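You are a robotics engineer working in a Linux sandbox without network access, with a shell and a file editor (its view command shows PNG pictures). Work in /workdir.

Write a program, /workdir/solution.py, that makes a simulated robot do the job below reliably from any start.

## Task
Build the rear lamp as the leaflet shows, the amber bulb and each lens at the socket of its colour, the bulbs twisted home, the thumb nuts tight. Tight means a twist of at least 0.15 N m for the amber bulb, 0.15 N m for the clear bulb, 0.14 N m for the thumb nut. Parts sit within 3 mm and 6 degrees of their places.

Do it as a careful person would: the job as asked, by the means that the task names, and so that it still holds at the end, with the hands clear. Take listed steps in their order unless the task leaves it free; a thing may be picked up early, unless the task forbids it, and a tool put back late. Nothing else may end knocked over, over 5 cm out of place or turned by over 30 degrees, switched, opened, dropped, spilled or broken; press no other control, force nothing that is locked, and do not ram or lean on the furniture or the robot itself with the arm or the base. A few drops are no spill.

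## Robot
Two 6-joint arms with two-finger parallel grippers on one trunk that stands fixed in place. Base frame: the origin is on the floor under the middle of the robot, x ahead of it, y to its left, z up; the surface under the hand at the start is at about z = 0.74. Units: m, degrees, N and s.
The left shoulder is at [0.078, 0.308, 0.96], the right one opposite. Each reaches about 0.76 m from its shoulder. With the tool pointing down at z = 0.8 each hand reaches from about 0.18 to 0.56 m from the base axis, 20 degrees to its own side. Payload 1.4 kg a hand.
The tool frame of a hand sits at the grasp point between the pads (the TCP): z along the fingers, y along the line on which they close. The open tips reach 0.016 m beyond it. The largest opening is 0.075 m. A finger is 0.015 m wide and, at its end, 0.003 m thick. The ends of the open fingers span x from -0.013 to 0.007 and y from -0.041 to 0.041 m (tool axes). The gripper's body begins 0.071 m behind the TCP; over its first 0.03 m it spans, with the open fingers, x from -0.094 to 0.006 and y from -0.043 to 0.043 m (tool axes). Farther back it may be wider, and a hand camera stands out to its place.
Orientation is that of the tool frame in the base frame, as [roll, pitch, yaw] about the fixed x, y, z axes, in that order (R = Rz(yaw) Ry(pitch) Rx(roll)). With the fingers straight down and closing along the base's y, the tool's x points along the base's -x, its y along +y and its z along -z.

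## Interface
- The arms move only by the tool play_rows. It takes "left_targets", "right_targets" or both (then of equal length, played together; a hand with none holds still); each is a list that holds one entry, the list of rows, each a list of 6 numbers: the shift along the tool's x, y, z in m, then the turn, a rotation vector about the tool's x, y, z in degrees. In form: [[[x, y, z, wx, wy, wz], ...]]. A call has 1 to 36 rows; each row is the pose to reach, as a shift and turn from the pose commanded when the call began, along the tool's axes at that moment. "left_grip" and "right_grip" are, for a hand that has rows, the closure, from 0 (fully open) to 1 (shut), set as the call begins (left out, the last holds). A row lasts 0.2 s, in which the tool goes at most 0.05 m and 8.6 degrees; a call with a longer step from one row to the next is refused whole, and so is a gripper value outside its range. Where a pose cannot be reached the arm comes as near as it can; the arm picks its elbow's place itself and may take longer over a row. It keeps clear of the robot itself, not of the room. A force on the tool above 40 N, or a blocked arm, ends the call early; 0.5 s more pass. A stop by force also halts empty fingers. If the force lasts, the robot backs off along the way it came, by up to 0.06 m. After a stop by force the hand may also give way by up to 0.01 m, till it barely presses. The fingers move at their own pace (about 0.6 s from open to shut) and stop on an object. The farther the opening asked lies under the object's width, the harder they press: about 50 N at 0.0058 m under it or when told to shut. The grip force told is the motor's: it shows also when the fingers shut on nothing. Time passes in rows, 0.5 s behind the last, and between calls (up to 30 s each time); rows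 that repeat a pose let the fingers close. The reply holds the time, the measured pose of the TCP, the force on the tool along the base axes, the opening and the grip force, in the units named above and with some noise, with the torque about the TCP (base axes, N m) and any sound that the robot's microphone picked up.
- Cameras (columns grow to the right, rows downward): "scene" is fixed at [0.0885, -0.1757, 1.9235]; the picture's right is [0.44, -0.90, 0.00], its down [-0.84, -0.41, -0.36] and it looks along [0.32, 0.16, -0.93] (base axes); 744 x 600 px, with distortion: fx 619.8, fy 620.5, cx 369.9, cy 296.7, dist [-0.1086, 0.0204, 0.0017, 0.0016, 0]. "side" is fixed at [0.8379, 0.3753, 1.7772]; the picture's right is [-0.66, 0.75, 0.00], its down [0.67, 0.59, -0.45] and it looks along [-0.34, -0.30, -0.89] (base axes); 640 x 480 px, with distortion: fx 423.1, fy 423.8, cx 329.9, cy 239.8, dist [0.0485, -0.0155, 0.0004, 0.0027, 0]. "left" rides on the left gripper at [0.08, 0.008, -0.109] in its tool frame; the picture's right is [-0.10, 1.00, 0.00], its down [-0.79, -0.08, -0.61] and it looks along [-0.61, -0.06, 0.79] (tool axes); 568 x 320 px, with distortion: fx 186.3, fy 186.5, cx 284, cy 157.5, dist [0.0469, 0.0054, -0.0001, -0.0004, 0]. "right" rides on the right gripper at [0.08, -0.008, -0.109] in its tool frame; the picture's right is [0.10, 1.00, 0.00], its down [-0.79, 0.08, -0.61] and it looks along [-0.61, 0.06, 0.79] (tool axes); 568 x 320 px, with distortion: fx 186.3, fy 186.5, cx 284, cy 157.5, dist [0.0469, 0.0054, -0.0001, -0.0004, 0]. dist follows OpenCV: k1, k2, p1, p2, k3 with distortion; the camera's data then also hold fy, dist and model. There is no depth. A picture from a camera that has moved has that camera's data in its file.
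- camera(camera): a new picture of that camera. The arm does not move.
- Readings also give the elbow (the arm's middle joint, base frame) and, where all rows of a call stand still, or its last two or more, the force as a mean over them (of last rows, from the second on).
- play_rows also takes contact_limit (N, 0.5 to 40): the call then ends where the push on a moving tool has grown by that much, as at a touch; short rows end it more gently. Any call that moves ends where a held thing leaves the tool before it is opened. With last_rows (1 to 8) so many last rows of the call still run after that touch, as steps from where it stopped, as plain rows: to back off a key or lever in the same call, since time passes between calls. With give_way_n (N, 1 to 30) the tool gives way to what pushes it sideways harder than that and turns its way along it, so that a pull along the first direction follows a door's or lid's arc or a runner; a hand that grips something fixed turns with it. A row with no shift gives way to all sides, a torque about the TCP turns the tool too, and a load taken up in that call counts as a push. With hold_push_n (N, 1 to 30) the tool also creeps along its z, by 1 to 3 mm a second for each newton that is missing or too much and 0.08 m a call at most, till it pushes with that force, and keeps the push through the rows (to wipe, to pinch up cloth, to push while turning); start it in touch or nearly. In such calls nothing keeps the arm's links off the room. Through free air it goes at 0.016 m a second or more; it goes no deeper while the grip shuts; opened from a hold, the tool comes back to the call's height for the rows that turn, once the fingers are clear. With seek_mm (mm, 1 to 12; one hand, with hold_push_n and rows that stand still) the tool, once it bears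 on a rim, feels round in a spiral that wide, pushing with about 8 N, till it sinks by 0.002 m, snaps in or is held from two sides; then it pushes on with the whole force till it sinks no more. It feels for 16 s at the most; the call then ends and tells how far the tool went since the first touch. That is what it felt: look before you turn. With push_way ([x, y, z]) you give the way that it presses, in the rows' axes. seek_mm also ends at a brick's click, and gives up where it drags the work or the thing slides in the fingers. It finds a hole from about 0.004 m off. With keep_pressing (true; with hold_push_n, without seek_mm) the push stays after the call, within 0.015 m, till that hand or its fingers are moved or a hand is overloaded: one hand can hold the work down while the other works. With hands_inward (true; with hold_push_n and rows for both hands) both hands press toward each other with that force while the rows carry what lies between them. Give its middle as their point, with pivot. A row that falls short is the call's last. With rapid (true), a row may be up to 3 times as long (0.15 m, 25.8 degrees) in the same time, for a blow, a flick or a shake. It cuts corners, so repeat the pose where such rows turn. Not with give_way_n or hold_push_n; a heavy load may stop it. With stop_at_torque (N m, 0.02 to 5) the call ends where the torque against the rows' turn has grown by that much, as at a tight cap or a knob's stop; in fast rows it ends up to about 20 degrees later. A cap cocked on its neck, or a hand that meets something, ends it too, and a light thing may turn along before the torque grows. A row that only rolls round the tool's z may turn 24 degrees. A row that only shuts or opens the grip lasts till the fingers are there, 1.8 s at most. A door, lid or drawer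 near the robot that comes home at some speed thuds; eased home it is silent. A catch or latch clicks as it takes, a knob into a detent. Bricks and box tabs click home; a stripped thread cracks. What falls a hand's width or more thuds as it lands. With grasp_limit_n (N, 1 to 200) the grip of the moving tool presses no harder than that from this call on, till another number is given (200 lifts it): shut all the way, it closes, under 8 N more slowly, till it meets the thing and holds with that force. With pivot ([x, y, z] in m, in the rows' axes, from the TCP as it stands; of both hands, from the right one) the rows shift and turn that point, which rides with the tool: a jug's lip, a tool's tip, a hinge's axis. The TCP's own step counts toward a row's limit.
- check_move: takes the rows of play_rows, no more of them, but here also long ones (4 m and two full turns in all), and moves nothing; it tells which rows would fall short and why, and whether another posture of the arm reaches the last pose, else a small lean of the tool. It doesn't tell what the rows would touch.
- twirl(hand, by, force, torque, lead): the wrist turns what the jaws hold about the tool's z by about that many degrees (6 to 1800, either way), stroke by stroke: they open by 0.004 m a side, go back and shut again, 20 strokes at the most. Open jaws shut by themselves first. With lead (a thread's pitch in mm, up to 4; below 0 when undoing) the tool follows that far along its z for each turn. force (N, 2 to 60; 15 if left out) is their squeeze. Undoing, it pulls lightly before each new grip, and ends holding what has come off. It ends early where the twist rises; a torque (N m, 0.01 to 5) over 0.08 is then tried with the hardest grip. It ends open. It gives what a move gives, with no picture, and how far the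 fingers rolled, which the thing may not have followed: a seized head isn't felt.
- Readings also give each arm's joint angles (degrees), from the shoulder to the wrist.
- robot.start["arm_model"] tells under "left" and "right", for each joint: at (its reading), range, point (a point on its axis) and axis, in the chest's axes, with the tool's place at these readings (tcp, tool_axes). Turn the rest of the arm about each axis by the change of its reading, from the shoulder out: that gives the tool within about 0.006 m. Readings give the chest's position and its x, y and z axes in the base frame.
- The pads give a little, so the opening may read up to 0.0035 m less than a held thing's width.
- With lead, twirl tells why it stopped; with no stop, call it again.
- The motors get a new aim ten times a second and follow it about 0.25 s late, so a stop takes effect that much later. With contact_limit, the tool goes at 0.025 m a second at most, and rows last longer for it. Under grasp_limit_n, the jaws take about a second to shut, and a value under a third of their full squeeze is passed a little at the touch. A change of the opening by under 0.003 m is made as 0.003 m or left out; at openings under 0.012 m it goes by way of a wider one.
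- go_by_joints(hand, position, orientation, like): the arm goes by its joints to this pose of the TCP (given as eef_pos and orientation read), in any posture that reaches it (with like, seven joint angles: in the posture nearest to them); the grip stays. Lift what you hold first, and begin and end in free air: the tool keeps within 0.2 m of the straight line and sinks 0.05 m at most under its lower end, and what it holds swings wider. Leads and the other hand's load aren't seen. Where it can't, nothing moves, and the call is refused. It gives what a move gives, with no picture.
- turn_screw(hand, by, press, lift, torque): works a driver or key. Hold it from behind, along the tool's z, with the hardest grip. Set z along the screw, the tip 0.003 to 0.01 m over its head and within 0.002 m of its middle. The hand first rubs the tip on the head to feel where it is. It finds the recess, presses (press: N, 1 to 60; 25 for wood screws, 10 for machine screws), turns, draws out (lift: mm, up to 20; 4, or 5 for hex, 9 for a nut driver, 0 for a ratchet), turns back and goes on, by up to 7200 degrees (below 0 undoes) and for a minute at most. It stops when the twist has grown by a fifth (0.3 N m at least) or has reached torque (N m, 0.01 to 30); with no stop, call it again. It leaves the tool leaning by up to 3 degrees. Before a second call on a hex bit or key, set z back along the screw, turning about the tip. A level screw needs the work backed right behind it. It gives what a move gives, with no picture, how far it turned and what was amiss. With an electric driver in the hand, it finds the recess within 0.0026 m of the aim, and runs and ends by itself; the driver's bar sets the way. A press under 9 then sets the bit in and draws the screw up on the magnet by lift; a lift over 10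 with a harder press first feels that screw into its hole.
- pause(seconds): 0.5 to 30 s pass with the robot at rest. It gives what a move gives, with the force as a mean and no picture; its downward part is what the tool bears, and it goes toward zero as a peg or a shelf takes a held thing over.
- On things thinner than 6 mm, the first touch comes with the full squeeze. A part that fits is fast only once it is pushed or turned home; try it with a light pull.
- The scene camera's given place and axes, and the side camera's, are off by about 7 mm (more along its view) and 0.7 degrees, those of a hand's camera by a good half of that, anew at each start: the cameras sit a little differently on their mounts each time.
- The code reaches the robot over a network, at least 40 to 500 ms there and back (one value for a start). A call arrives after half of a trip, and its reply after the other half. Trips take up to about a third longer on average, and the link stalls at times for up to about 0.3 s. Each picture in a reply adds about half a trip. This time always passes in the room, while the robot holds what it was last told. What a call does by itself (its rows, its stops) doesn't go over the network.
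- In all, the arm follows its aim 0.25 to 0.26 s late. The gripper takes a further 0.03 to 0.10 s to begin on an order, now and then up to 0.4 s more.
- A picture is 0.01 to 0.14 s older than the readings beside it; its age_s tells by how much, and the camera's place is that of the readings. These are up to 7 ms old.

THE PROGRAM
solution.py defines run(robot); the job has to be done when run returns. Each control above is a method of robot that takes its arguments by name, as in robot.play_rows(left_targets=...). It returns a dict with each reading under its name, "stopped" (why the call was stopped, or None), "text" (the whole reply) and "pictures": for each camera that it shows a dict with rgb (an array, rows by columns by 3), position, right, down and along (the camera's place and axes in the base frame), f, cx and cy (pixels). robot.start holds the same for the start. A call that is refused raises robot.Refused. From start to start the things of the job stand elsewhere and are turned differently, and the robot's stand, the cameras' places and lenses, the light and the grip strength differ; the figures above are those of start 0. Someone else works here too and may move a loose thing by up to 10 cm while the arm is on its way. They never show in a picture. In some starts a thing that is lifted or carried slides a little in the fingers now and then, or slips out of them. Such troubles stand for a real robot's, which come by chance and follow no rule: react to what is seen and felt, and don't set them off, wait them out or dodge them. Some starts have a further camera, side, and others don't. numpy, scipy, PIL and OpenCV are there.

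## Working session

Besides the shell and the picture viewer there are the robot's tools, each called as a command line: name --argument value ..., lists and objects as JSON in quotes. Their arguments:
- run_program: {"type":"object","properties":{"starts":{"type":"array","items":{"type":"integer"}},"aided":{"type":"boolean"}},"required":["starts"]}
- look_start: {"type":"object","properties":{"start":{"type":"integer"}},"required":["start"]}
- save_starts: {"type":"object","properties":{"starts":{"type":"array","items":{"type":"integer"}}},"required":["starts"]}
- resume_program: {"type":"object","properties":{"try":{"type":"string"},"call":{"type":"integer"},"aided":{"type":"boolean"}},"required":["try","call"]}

Start 0 reads:
time_s: 0.0
left_eef_pos: [0.2899, 0.4234, 0.9676]
left_orientation: [179.9, -0.7, -179.3]
left_contact_force: [0.4, 0.0, -0.1]
left_moment: [0.01, 0.02, 0.0]
left_grip_width: 0.0749
left_gripper_force: 0.1
left_joint angles: [-24.1, 6.8, 0.0, 100.3, 73.5, 90.4, -23.4]
left_elbow: [0.1069, 0.321, 1.2221]
right_eef_pos: [0.3354, -0.2067, 0.9639]
right_orientation: [179.5, -0.2, -179.7]
right_contact_force: [0.4, 0.5, 0.0]
right_moment: [-0.01, 0.02, -0.02]
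right_grip_width: 0.0749
right_gripper_force: 0.0
right_joint angles: [16.1, 13.4, 0.0, 93.3, 73.4, 89.5, 15.8]
right_elbow: [0.138, -0.2771, 1.217]
chest position: [0.0, -0.0003, 0.96]
chest axes: [[1.0, 0.0, 0.0], [0.0, 1.0, 0.0], [0.0, 0.0, 1.0]]
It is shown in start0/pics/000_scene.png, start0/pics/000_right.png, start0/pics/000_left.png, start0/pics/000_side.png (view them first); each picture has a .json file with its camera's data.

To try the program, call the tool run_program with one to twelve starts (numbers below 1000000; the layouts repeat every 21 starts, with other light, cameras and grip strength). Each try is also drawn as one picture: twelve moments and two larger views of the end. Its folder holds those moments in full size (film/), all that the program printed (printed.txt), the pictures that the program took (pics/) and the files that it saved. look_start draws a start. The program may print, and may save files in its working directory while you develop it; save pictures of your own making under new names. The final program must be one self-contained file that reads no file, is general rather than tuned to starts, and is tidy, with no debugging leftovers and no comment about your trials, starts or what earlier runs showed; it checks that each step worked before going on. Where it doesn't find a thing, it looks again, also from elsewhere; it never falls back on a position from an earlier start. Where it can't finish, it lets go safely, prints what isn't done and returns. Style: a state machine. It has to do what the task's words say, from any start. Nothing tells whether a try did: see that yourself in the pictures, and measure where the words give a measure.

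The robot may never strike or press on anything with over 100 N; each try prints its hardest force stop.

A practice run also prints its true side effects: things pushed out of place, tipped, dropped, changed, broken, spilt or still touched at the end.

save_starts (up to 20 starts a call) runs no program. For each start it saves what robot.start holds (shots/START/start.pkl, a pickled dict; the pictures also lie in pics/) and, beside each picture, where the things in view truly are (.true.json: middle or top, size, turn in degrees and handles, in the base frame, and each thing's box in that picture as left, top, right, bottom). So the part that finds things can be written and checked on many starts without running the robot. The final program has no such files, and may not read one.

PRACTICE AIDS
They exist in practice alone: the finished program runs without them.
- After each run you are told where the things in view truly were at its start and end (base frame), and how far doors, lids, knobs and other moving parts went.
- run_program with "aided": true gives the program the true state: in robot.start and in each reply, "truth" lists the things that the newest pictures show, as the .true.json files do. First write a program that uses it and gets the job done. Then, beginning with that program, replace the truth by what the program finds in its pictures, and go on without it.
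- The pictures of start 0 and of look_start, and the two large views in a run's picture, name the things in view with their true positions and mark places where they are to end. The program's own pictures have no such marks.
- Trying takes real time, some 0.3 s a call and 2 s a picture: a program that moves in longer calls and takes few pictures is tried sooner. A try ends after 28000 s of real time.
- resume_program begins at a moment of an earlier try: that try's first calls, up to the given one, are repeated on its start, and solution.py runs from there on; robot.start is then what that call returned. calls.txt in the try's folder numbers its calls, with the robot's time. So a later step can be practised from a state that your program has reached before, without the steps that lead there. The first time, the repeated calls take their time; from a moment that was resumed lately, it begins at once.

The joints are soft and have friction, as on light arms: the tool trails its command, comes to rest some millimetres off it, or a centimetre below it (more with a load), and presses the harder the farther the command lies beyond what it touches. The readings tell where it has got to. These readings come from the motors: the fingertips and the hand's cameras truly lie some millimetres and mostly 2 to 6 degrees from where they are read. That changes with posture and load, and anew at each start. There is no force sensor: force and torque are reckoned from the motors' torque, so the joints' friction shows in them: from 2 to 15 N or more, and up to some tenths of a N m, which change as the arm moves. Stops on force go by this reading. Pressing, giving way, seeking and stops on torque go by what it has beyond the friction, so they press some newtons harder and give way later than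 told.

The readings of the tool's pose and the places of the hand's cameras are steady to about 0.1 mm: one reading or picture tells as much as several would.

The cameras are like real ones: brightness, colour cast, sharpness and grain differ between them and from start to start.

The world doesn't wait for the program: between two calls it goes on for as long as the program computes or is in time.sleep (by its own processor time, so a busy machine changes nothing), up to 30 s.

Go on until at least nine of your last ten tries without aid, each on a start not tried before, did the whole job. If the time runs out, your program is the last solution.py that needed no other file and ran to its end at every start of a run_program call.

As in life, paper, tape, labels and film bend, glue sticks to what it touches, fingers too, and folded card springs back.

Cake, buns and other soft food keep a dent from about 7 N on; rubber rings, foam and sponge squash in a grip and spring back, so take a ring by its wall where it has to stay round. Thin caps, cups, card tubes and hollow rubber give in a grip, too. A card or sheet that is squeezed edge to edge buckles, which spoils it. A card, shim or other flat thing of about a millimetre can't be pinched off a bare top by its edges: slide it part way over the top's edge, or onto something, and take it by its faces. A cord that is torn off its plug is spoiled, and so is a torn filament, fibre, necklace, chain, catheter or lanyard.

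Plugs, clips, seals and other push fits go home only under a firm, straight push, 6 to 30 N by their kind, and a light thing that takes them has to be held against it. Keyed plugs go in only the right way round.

```bash
cd /workdir; ls -laR . | head -50; cat start0/pics/*.json; nproc; free -g; python3 -c "import cv2, numpy, scipy; print(cv2.__version__, numpy.__version__, scipy.__version__)"
```

```text
.:
total 16
drwxr-xr-x  4 agent agent 4096 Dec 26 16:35 .
drwxr-xr-x 22 root  root  4096 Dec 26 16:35 ..
drwxr-xr-x  2 agent agent 4096 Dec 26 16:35 pics
drwxr-xr-x  3 agent agent 4096 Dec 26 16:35 start0

./pics:
total 8
drwxr-xr-x 2 agent agent 4096 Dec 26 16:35 .
drwxr-xr-x 4 agent agent 4096 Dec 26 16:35 ..

./start0:
total 12
drwxr-xr-x 3 agent agent 4096 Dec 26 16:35 .
drwxr-xr-x 4 agent agent 4096 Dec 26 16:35 ..
drwxr-xr-x 2 agent agent 4096 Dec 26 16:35 pics

./start0/pics:
total 1584
drwxr-xr-x 2 agent agent   4096 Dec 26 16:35 .
drwxr-xr-x 3 agent agent   4096 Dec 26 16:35 ..
-rw-r--r-- 1 agent agent    277 Jan  1  1970 000_left.json
-rw-r--r-- 1 agent agent 245359 Jan  1  1970 000_left.png
-rw-r--r-- 1 agent agent    278 Jan  1  1970 000_right.json
-rw-r--r-- 1 agent agent 263741 Jan  1  1970 000_right.png
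-rw-r--r-- 1 agent agent    276 Jan  1  1970 000_scene.json
-rw-r--r-- 1 agent agent 654308 Jan  1  1970 000_scene.png
-rw-r--r-- 1 agent agent    275 Jan  1  1970 000_side.json
-rw-r--r-- 1 agent agent 428571 Jan  1  1970 000_side.png
{"position": [0.2114, 0.4301, 1.0787], "right": [0.0847, 0.9964, 0.0017], "down": [0.796, -0.0687, 0.6014], "along": [0.5993, -0.0496, -0.7991], "f": 186.3, "cx": 284.0, "cy": 157.5, "fy": 186.5, "dist": [0.0469, 0.0054, -0.0001, -0.0004, 0], "model": "radial", "age_s": 0.036}{"position": [0.2553, -0.2154, 1.0732], "right": [-0.1031, 0.9946, 0.0084], "down": [0.7888, 0.0767, 0.6098], "along": [0.6059, 0.0695, -0.7925], "f": 186.3, "cx": 284.0, "cy": 157.5, "fy": 186.5, "dist": [0.0469, 0.0054, -0.0001, -0.0004, 0], "model": "radial", "age_s": 0.023}{"position": [0.0885, -0.1757, 1.9235], "right": [0.4405, -0.8977, 0.0], "down": [-0.8386, -0.4115, -0.357], "along": [0.3205, 0.1572, -0.9341], "f": 619.8, "cx": 369.9, "cy": 296.7, "fy": 620.5, "dist": [-0.1086, 0.0204, 0.0017, 0.0016, 0], "model": "radial", "age_s": 0.097}{"position": [0.8379, 0.3753, 1.7772], "right": [-0.6649, 0.7469, 0.0], "down": [0.6656, 0.5925, -0.4538], "along": [-0.339, -0.3017, -0.8911], "f": 423.1, "cx": 329.9, "cy": 239.8, "fy": 423.8, "dist": [0.0485, -0.0155, 0.0004, 0.0027, 0], "model": "radial", "age_s": 0.056}2
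               total        used        free      shared  buff/cache   available
Mem:               3           0           3           0           0           3
Swap:              0           0           0
4.12.0 2.3.5 1.16.1
```

View /workdir/start0/pics/000_scene.png

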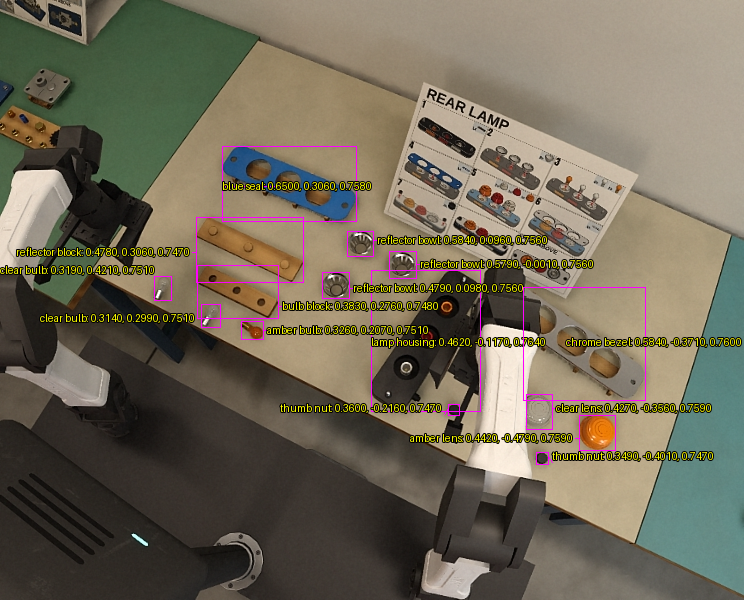

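View /workdir/start0/pics/000_right.png

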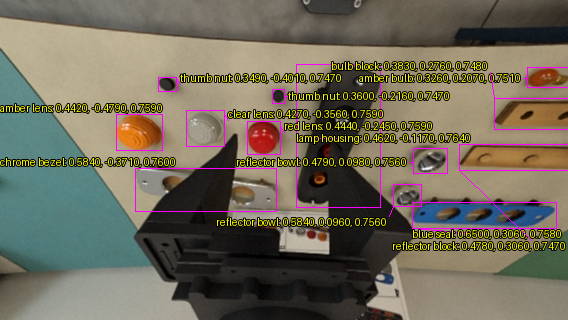

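View /workdir/start0/pics/000_left.png

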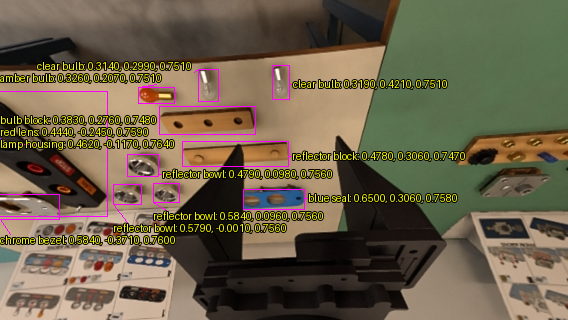

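View /workdir/start0/pics/000_side.png

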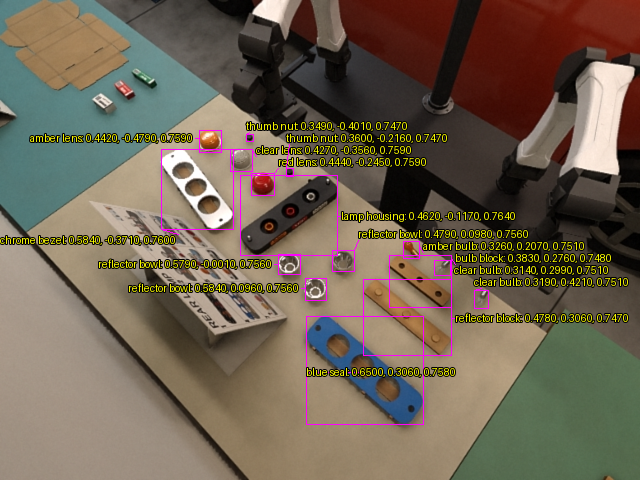

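save_starts --starts '[0,1,2,3,4,5,6,7,8,9,10,11,12,13,14,15,16,17,18,19]'

```text
shots/0: start.pkl, pics/000_scene.true.json, pics/000_right.true.json, pics/000_left.true.json, pics/000_side.true.json
shots/1: start.pkl, pics/000_scene.true.json, pics/000_right.true.json, pics/000_left.true.json, pics/000_side.true.json
shots/2: start.pkl, pics/000_scene.true.json, pics/000_right.true.json, pics/000_left.true.json, pics/000_side.true.json
shots/3: start.pkl, pics/000_scene.true.json, pics/000_right.true.json, pics/000_left.true.json, pics/000_side.true.json
shots/4: start.pkl, pics/000_scene.true.json, pics/000_right.true.json, pics/000_left.true.json, pics/000_side.true.json
shots/5: start.pkl, pics/000_scene.true.json, pics/000_right.true.json, pics/000_left.true.json, pics/000_side.true.json
shots/6: start.pkl, pics/000_scene.true.json, pics/000_right.true.json, pics/000_left.true.json, pics/000_side.true.json
shots/7: start.pkl, pics/000_scene.true.json, pics/000_right.true.json, pics/000_left.true.json, pics/000_side.true.json
shots/8: start.pkl, pics/000_scene.true.json, pics/000_right.true.json, pics/000_left.true.json, pics/000_side.true.json
shots/9: start.pkl, pics/000_scene.true.json, pics/000_right.true.json, pics/000_left.true.json, pics/000_side.true.json
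shots/10: start.pkl, pics/000_scene.true.json, pics/000_right.true.json, pics/000_left.true.json, pics/000_side.true.json
shots/11: start.pkl, pics/000_scene.true.json, pics/000_right.true.json, pics/000_left.true.json, pics/000_side.true.json
shots/12: start.pkl, pics/000_scene.true.json, pics/000_right.true.json, pics/000_left.true.json, pics/000_side.true.json
shots/13: start.pkl, pics/000_scene.true.json, pics/000_right.true.json, pics/000_left.true.json, pics/000_side.true.json
shots/14: start.pkl, pics/000_scene.true.json, pics/000_right.true.json, pics/000_left.true.json, pics/000_side.true.json
shots/15: start.pkl, pics/000_scene.true.json, pics/000_right.true.json, pics/000_left.true.json, pics/000_side.true.json
shots/16: start.pkl, pics/000_scene.true.json, pics/000_right.true.json, pics/000_left.true.json, pics/000_side.true.json
shots/17: start.pkl, pics/000_scene.true.json, pics/000_right.true.json, pics/000_left.true.json, pics/000_side.true.json
shots/18: start.pkl, pics/000_scene.true.json, pics/000_right.true.json, pics/000_left.true.json, pics/000_side.true.json
shots/19: start.pkl, pics/000_scene.true.json, pics/000_right.true.json, pics/000_left.true.json, pics/000_side.true.json
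```

```bash
cd /workdir; ls shots/0 shots/0/pics; cat shots/0/pics/000_scene.true.json; python3 -c "
import pickle
d=pickle.load(open('shots/0/start.pkl','rb'))
for k,v in d.items():
    if k=='pictures':
        for c,p in v.items(): print(c,{a:(b.shape if a=='rgb' else b) for a,b in p.items()})
    else: print(k,':',v)
"
```

```text
shots/0:
pics
start.pkl

shots/0/pics:
000_left.json
000_left.png
000_left.true.json
000_right.json
000_right.png
000_right.true.json
000_scene.json
000_scene.png
000_scene.true.json
000_side.json
000_side.png
000_side.true.json
{"time_s": 0.0, "things": [{"name": "lamp housing", "centre": [0.462, -0.117, 0.764], "size": [0.306, 0.094, 0.049], "yaw": 173.0, "tilt": 0, "foot_top_z": [0.74, 0.789], "box": [371, 270, 480, 411]}, {"name": "reflector bowl", "centre": [0.479, 0.098, 0.756], "size": [0.054, 0.054, 0.032], "yaw": -64.0, "tilt": 0, "foot_top_z": [0.74, 0.772], "box": [322, 272, 349, 298]}, {"name": "amber lens", "centre": [0.442, -0.479, 0.759], "size": [0.066, 0.066, 0.038], "yaw": 168.0, "tilt": 0, "foot_top_z": [0.74, 0.778], "box": [579, 415, 615, 450]}, {"name": "reflector bowl", "centre": [0.584, 0.096, 0.756], "size": [0.054, 0.054, 0.032], "yaw": 13.0, "tilt": 0, "foot_top_z": [0.74, 0.772], "box": [347, 231, 373, 256]}, {"name": "red lens", "centre": [0.444, -0.245, 0.759], "size": [0.066, 0.066, 0.038], "yaw": 2.0, "tilt": 0, "foot_top_z": [0.74, 0.778]}, {"name": "reflector bowl", "centre": [0.579, -0.001, 0.756], "size": [0.054, 0.054, 0.032], "yaw": -159.0, "tilt": 0, "foot_top_z": [0.74, 0.772], "box": [389, 251, 416, 278]}, {"name": "clear lens", "centre": [0.427, -0.356, 0.759], "size": [0.066, 0.066, 0.038], "yaw": -78.0, "tilt": 0, "foot_top_z": [0.74, 0.778], "box": [526, 394, 552, 429]}, {"name": "blue seal", "centre":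 [0.65, 0.306, 0.758], "size": [0.306, 0.08, 0.002], "yaw": -89.0, "tilt": 0, "foot_top_z": [0.757, 0.759], "box": [222, 146, 356, 221]}, {"name": "chrome bezel", "centre": [0.584, -0.371, 0.76], "size": [0.306, 0.08, 0.006], "yaw": -100.0, "tilt": 0, "foot_top_z": [0.757, 0.763], "box": [523, 287, 645, 400]}, {"name": "amber bulb", "centre": [0.326, 0.207, 0.751], "size": [0.026, 0.026, 0.05], "yaw": 19.0, "tilt": 82, "foot_top_z": [0.731, 0.77], "box": [241, 321, 263, 339]}, {"name": "clear bulb", "centre": [0.314, 0.299, 0.751], "size": [0.026, 0.026, 0.05], "yaw": 114.0, "tilt": 82, "foot_top_z": [0.731, 0.77], "box": [201, 304, 220, 327]}, {"name": "clear bulb", "centre": [0.319, 0.421, 0.751], "size": [0.026, 0.026, 0.05], "yaw": 124.0, "tilt": 82, "foot_top_z": [0.731, 0.77], "box": [154, 276, 171, 300]}, {"name": "thumb nut", "centre": [0.36, -0.216, 0.747], "size": [0.02, 0.019, 0.014], "yaw": -160.0, "tilt": 0, "foot_top_z": [0.74, 0.754], "box": [448, 404, 459, 415]}, {"name": "thumb nut", "centre": [0.349, -0.401, 0.747], "size": [0.02, 0.019, 0.014], "yaw": 122.0, "tilt": 0, "foot_top_z": [0.74, 0.754], "box": [536, 452, 548, 464]}, {"name": "bulb block", "centre": [0.383, 0.276, 0.748], "size": [0.17, 0.04, 0.016], "yaw": -90.0, "tilt": 0, "foot_top_z": [0.74, 0.756], "box": [197, 265, 278, 318]}, {"name": "reflector block", "centre": [0.478, 0.306, 0.747], "size": [0.236, 0.05, 0.014], "yaw": -90.0, "tilt": 0, "foot_top_z": [0.74, 0.754], "box": [196, 217, 303, 282]}]}stopped : None
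text : time_s: 0.0
left_eef_pos: [0.2899, 0.4234, 0.9676]
left_orientation: [179.9, -0.7, -179.3]
left_contact_force: [0.4, 0.0, -0.1]
left_moment: [0.01, 0.02, 0.0]
left_grip_width: 0.0749
left_gripper_force: 0.1
left_joint angles: [-24.1, 6.8, 0.0, 100.3, 73.5, 90.4, -23.4]
left_elbow: [0.1069, 0.321, 1.2221]
right_eef_pos: [0.3354, -0.2067, 0.9639]
right_orientation: [179.5, -0.2, -179.7]
right_contact_force: [0.4, 0.5, 0.0]
right_moment: [-0.01, 0.02, -0.02]
right_grip_width: 0.0749
right_gripper_force: 0.0
right_joint angles: [16.1, 13.4, 0.0, 93.3, 73.4, 89.5, 15.8]
right_elbow: [0.138, -0.2771, 1.217]
chest position: [0.0, -0.0003, 0.96]
chest axes: [[1.0, 0.0, 0.0], [0.0, 1.0, 0.0], [0.0, 0.0, 1.0]]
time_s : 0.0
left_eef_pos : [0.2899, 0.4234, 0.9676]
left_orientation : [179.9, -0.7, -179.3]
left_contact_force : [0.4, 0.0, -0.1]
left_moment : [0.01, 0.02, 0.0]
left_grip_width : 0.0749
left_gripper_force : 0.1
left_joint angles : [-24.1, 6.8, 0.0, 100.3, 73.5, 90.4, -23.4]
left_elbow : [0.1069, 0.321, 1.2221]
right_eef_pos : [0.3354, -0.2067, 0.9639]
right_orientation : [179.5, -0.2, -179.7]
right_contact_force : [0.4, 0.5, 0.0]
right_moment : [-0.01, 0.02, -0.02]
right_grip_width : 0.0749
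right_gripper_force : 0.0
right_joint angles : [16.1, 13.4, 0.0, 93.3, 73.4, 89.5, 15.8]
right_elbow : [0.138, -0.2771, 1.217]
chest position : [0.0, -0.0003, 0.96]
chest axes : [[1.0, 0.0, 0.0], [0.0, 1.0, 0.0], [0.0, 0.0, 1.0]]
scene {'position': array([ 0.0885, -0.1757,  1.9235]), 'right': array([ 0.4405, -0.8977,  0.    ]), 'down': array([-0.8386, -0.4115, -0.357 ]), 'along': array([ 0.3205,  0.1572, -0.9341]), 'f': 619.8, 'cx': 369.9, 'cy': 296.7, 'fy': 620.5, 'dist': array([-0.1086,  0.0204,  0.0017,  0.0016,  0.    ]), 'model': 'radial', 'age_s': 0.097, 'rgb': (600, 744, 3)}
right {'position': array([ 0.2553, -0.2154,  1.0732]), 'right': array([-0.1031,  0.9946,  0.0084]), 'down': array([0.7888, 0.0767, 0.6098]), 'along': array([ 0.6059,  0.0695, -0.7925]), 'f': 186.3, 'cx': 284.0, 'cy': 157.5, 'fy': 186.5, 'dist': array([ 0.0469,  0.0054, -0.0001, -0.0004,  0.    ]), 'model': 'radial', 'age_s': 0.023, 'rgb': (320, 568, 3)}
left {'position': array([0.2114, 0.4301, 1.0787]), 'right': array([0.0847, 0.9964, 0.0017]), 'down': array([ 0.796 , -0.0687,  0.6014]), 'along': array([ 0.5993, -0.0496, -0.7991]), 'f': 186.3, 'cx': 284.0, 'cy': 157.5, 'fy': 186.5, 'dist': array([ 0.0469,  0.0054, -0.0001, -0.0004,  0.    ]), 'model': 'radial', 'age_s': 0.036, 'rgb': (320, 568, 3)}
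side {'position': array([0.8379, 0.3753, 1.7772]), 'right': array([-0.6649,  0.7469,  0.    ]), 'down': array([ 0.6656,  0.5925, -0.4538]), 'along': array([-0.339 , -0.3017, -0.8911]), 'f': 423.1, 'cx': 329.9, 'cy': 239.8, 'fy': 423.8, 'dist': array([ 0.0485, -0.0155,  0.0004,  0.0027,  0.    ]), 'model': 'radial', 'age_s': 0.056, 'rgb': (480, 640, 3)}
arm_model : {'left': {'at': [-24.1, 6.84, 0.0, 100.29, 73.5, 90.43, -23.35], 'range': [[-148.0, 173.0], [-88.0, 118.0], [0.0, 0.0], [2.0, 175.0], [-88.0, 88.0], [2.0, 178.0], [-118.0, 118.0]], 'point': [[0.06, 0.3, -0.0409], [0.0783, 0.3081, 0.0], [0.0783, 0.3081, 0.0], [0.107, 0.321, 0.2621], [0.3368, 0.4238, 0.2473], [0.3721, 0.4396, 0.1729], [0.3356, 0.4236, 0.138]], 'axis': [[0.0, 0.0, -1.0], [-0.4083, 0.9128, 0.0], [0.0, 0.0, 0.0], [-0.4083, 0.9128, 0.0], [-0.4083, 0.9128, 0.0], [0.9128, 0.4083, -0.0109], [0.013, -0.0024, 0.9999]], 'slides': [False, False, False, False, False, False, False], 'tcp': [0.2899, 0.4233, 0.0076], 'tool_axes': [[-0.9998, -0.013, 0.013], [-0.013, 0.9999, 0.0026], [-0.013, 0.0024, -0.9999]]}, 'right': {'at': [16.12, 13.38, 0.0, 93.3, 73.37, 89.51, 15.79], 'range': [[-148.0, 173.0], [-88.0, 118.0], [0.0, 0.0], [2.0, 175.0], [-88.0, 88.0], [2.0, 178.0], [-118.0, 118.0]], 'point': [[0.06, -0.3, -0.0409], [0.0792, -0.2944, 0.0], [0.0792, -0.2944, 0.0], [0.1379, -0.2775, 0.2568], [0.3799, -0.2075, 0.244], [0.4178, -0.1966, 0.17], [0.3797, -0.2073, 0.1347]], 'axis': [[0.0, 0.0, 1.0], [-0.2777, 0.9607, 0.0], [0.0, 0.0, 0.0], [-0.2777, 0.9607, 0.0], [-0.2777, 0.9607, 0.0], [-0.9607, -0.2777, 0.0008], [-0.0031, 0.0079, -1.0]], 'slides': [False, False, False, False, False, False, False], 'tcp': [0.3353, -0.2065, 0.0038], 'tool_axes': [[-1.0, -0.0059, 0.003], [-0.0059, 1.0, 0.0079], [-0.0031, 0.0079, -1.0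]]}}
```

View /workdir/shots/0/pics/000_scene.png

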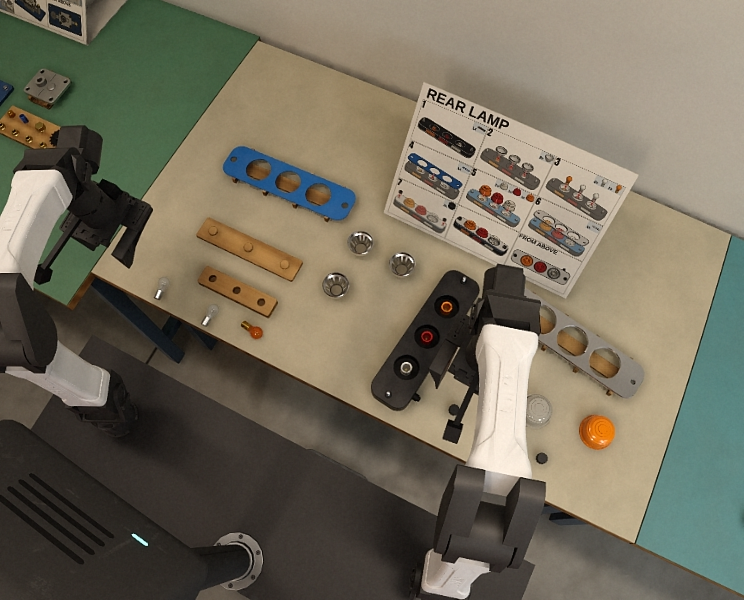

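```bash
cd /workdir; mkdir -p v; cat > mont.py <<'E'
import cv2, numpy as np, sys
def montage(ims, cols, out):
    h=max(i.shape[0] for i in ims); w=max(i.shape[1] for i in ims)
    rows=(len(ims)+cols-1)//cols
    M=np.zeros((rows*h,cols*w,3),np.uint8)
    for k,i in enumerate(ims):
        M[(k//cols)*h:(k//cols)*h+i.shape[0],(k%cols)*w:(k%cols)*w+i.shape[1]]=i
    cv2.imwrite(out,M)
E
python3 -c "
import cv2
from mont import *
im=cv2.imread('shots/0/pics/000_scene.png')
cv2.imwrite('v/leaf.png',cv2.resize(im[70:310,375:645],None,fx=5,fy=5,interpolation=cv2.INTER_CUBIC))
ims=[]
for s in range(1,10):
    i=cv2.imread(f'shots/{s}/pics/000_scene.png'); cv2.putText(i,str(s),(10,30),0,1,(0,0,255),2); ims.append(i)
montage(ims[:6],3,'v/m1.png')
"
```

```text
(no output)
```

View /workdir/v/leaf.png

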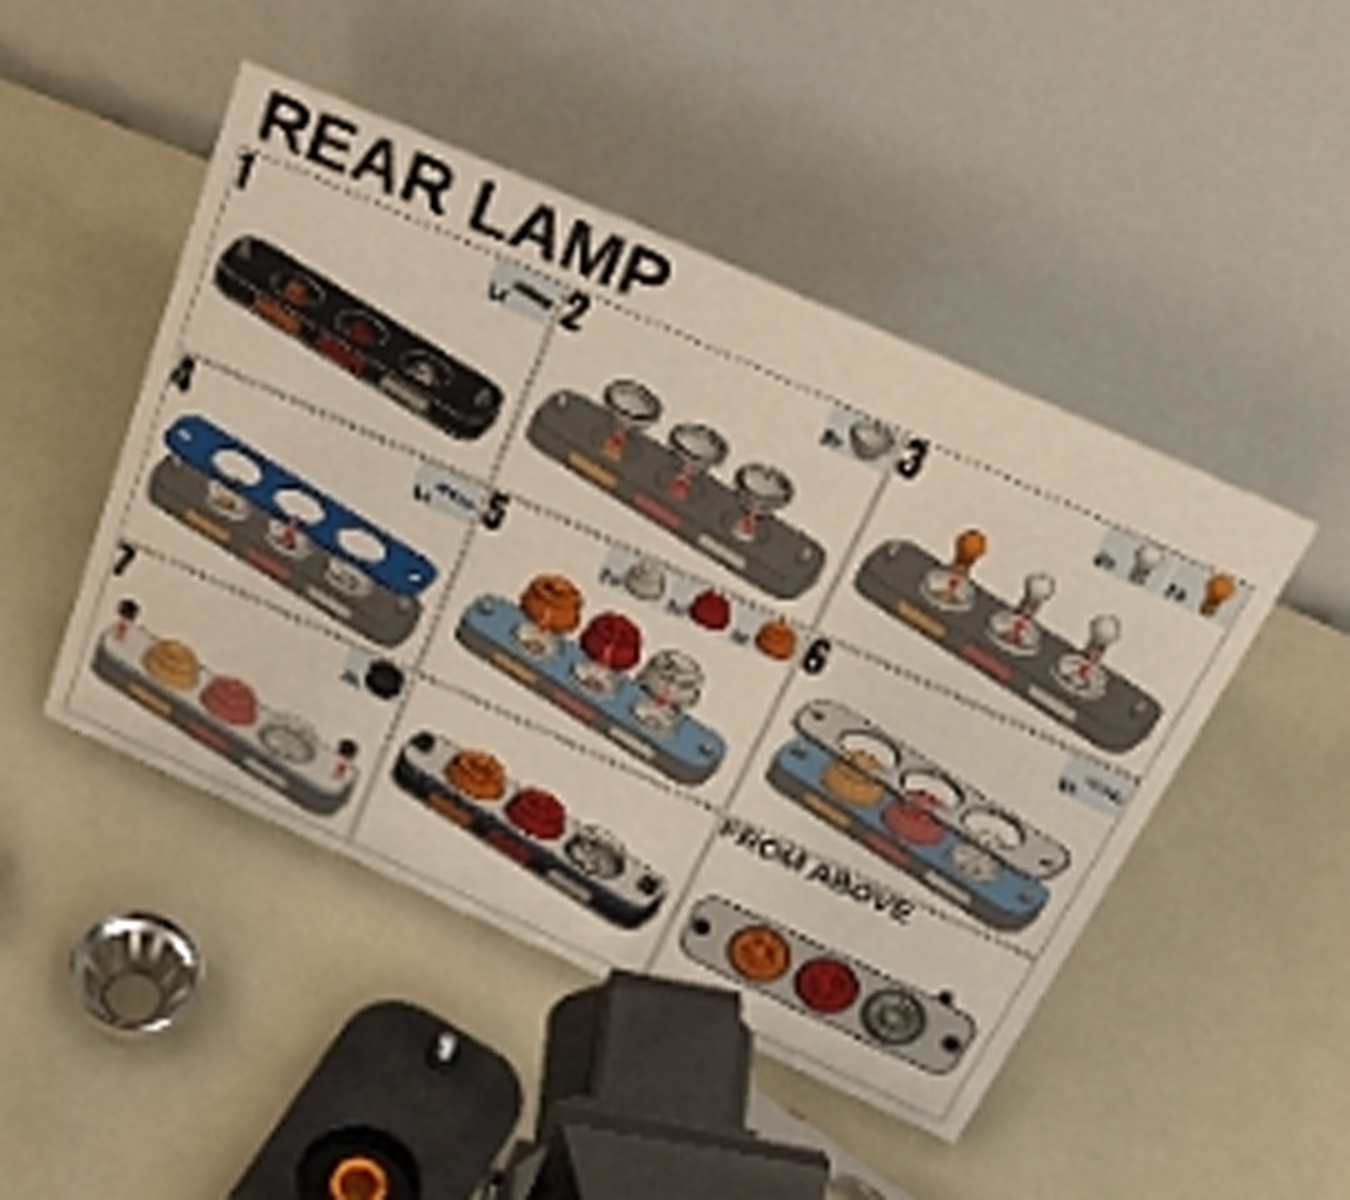

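View /workdir/v/m1.png

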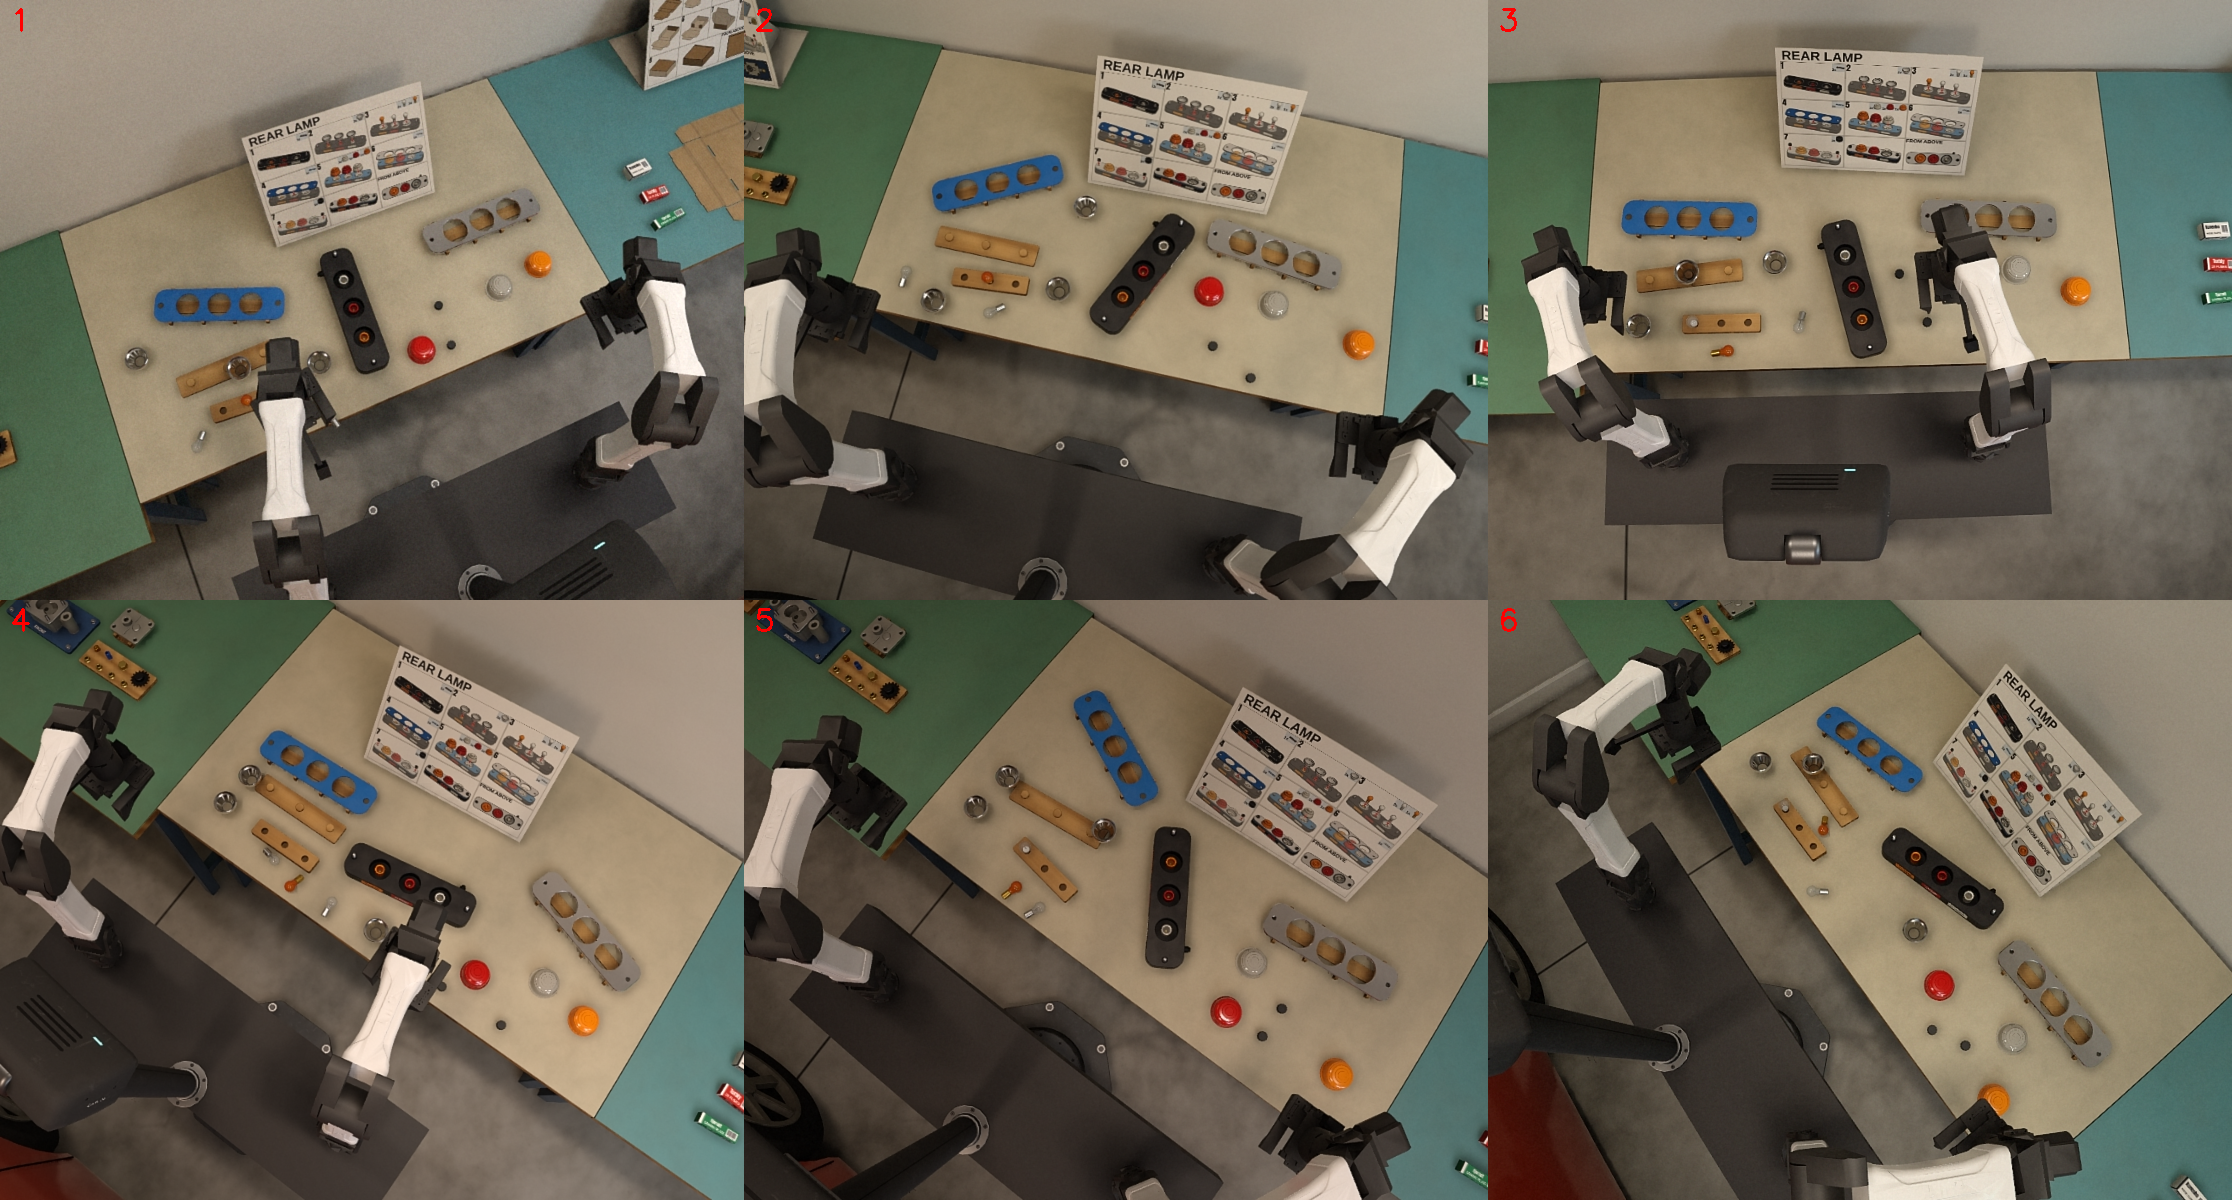

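save_starts --starts '[20,21,22,23,24,25,26,27,28,29,30,31,32,33,34,35,36,37,38,39]'

```text
shots/20: start.pkl, pics/000_scene.true.json, pics/000_right.true.json, pics/000_left.true.json, pics/000_side.true.json
shots/21: start.pkl, pics/000_scene.true.json, pics/000_right.true.json, pics/000_left.true.json, pics/000_side.true.json
shots/22: start.pkl, pics/000_scene.true.json, pics/000_right.true.json, pics/000_left.true.json, pics/000_side.true.json
shots/23: start.pkl, pics/000_scene.true.json, pics/000_right.true.json, pics/000_left.true.json, pics/000_side.true.json
shots/24: start.pkl, pics/000_scene.true.json, pics/000_right.true.json, pics/000_left.true.json, pics/000_side.true.json
shots/25: start.pkl, pics/000_scene.true.json, pics/000_right.true.json, pics/000_left.true.json, pics/000_side.true.json
shots/26: start.pkl, pics/000_scene.true.json, pics/000_right.true.json, pics/000_left.true.json, pics/000_side.true.json
shots/27: start.pkl, pics/000_scene.true.json, pics/000_right.true.json, pics/000_left.true.json, pics/000_side.true.json
shots/28: start.pkl, pics/000_scene.true.json, pics/000_right.true.json, pics/000_left.true.json, pics/000_side.true.json
shots/29: start.pkl, pics/000_scene.true.json, pics/000_right.true.json, pics/000_left.true.json, pics/000_side.true.json
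shots/30: start.pkl, pics/000_scene.true.json, pics/000_right.true.json, pics/000_left.true.json, pics/000_side.true.json
shots/31: start.pkl, pics/000_scene.true.json, pics/000_right.true.json, pics/000_left.true.json, pics/000_side.true.json
shots/32: start.pkl, pics/000_scene.true.json, pics/000_right.true.json, pics/000_left.true.json, pics/000_side.true.json
shots/33: start.pkl, pics/000_scene.true.json, pics/000_right.true.json, pics/000_left.true.json, pics/000_side.true.json
shots/34: start.pkl, pics/000_scene.true.json, pics/000_right.true.json, pics/000_left.true.json, pics/000_side.true.json
shots/35: start.pkl, pics/000_scene.true.json, pics/000_right.true.json, pics/000_left.true.json, pics/000_side.true.json
shots/36: start.pkl, pics/000_scene.true.json, pics/000_right.true.json, pics/000_left.true.json, pics/000_side.true.json
shots/37: start.pkl, pics/000_scene.true.json, pics/000_right.true.json, pics/000_left.true.json, pics/000_side.true.json
shots/38: start.pkl, pics/000_scene.true.json, pics/000_right.true.json, pics/000_left.true.json, pics/000_side.true.json
shots/39: start.pkl, pics/000_scene.true.json, pics/000_right.true.json, pics/000_left.true.json, pics/000_side.true.json
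```

```bash
cd /workdir; cat > tab.py <<'E'
import json,glob,pickle,sys
def truth(s):
    T={}
    for f in sorted(glob.glob(f'shots/{s}/pics/*.true.json')):
        for t in json.load(open(f))['things']:
            T[(t['name'],tuple(t['centre']))]=t
    return sorted(T.values(),key=lambda t:t['name'])
if __name__=='__main__':
  for s in range(21):
    d=pickle.load(open(f'shots/{s}/start.pkl','rb'))
    print('START',s,[k for k in ('scene','side') if k in d], d['scene']['position'], round(d['scene']['f']), d['scene']['rgb'].shape, 'L',d['left_eef_pos'],'R',d['right_eef_pos'], d['chest position'])
    print('  ',' | '.join(f"{t['name'].replace('reflector','refl').replace('thumb ','').replace('lamp ','')} {t['centre'][0]:.2f},{t['centre'][1]:.2f},{t['centre'][2]:.3f} {t['yaw']:.0f}"+(f" t{t['tilt']}" if t['tilt'] else '') for t in truth(s)))
E
python3 tab.py
```

```text
Traceback (most recent call last):
  File "/workdir/tab.py", line 11, in <module>
    print('START',s,[k for k in ('scene','side') if k in d], d['scene']['position'], round(d['scene']['f']), d['scene']['rgb'].shape, 'L',d['left_eef_pos'],'R',d['right_eef_pos'], d['chest position'])
                                                             ~^^^^^^^^^
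KeyError: 'scene'
```

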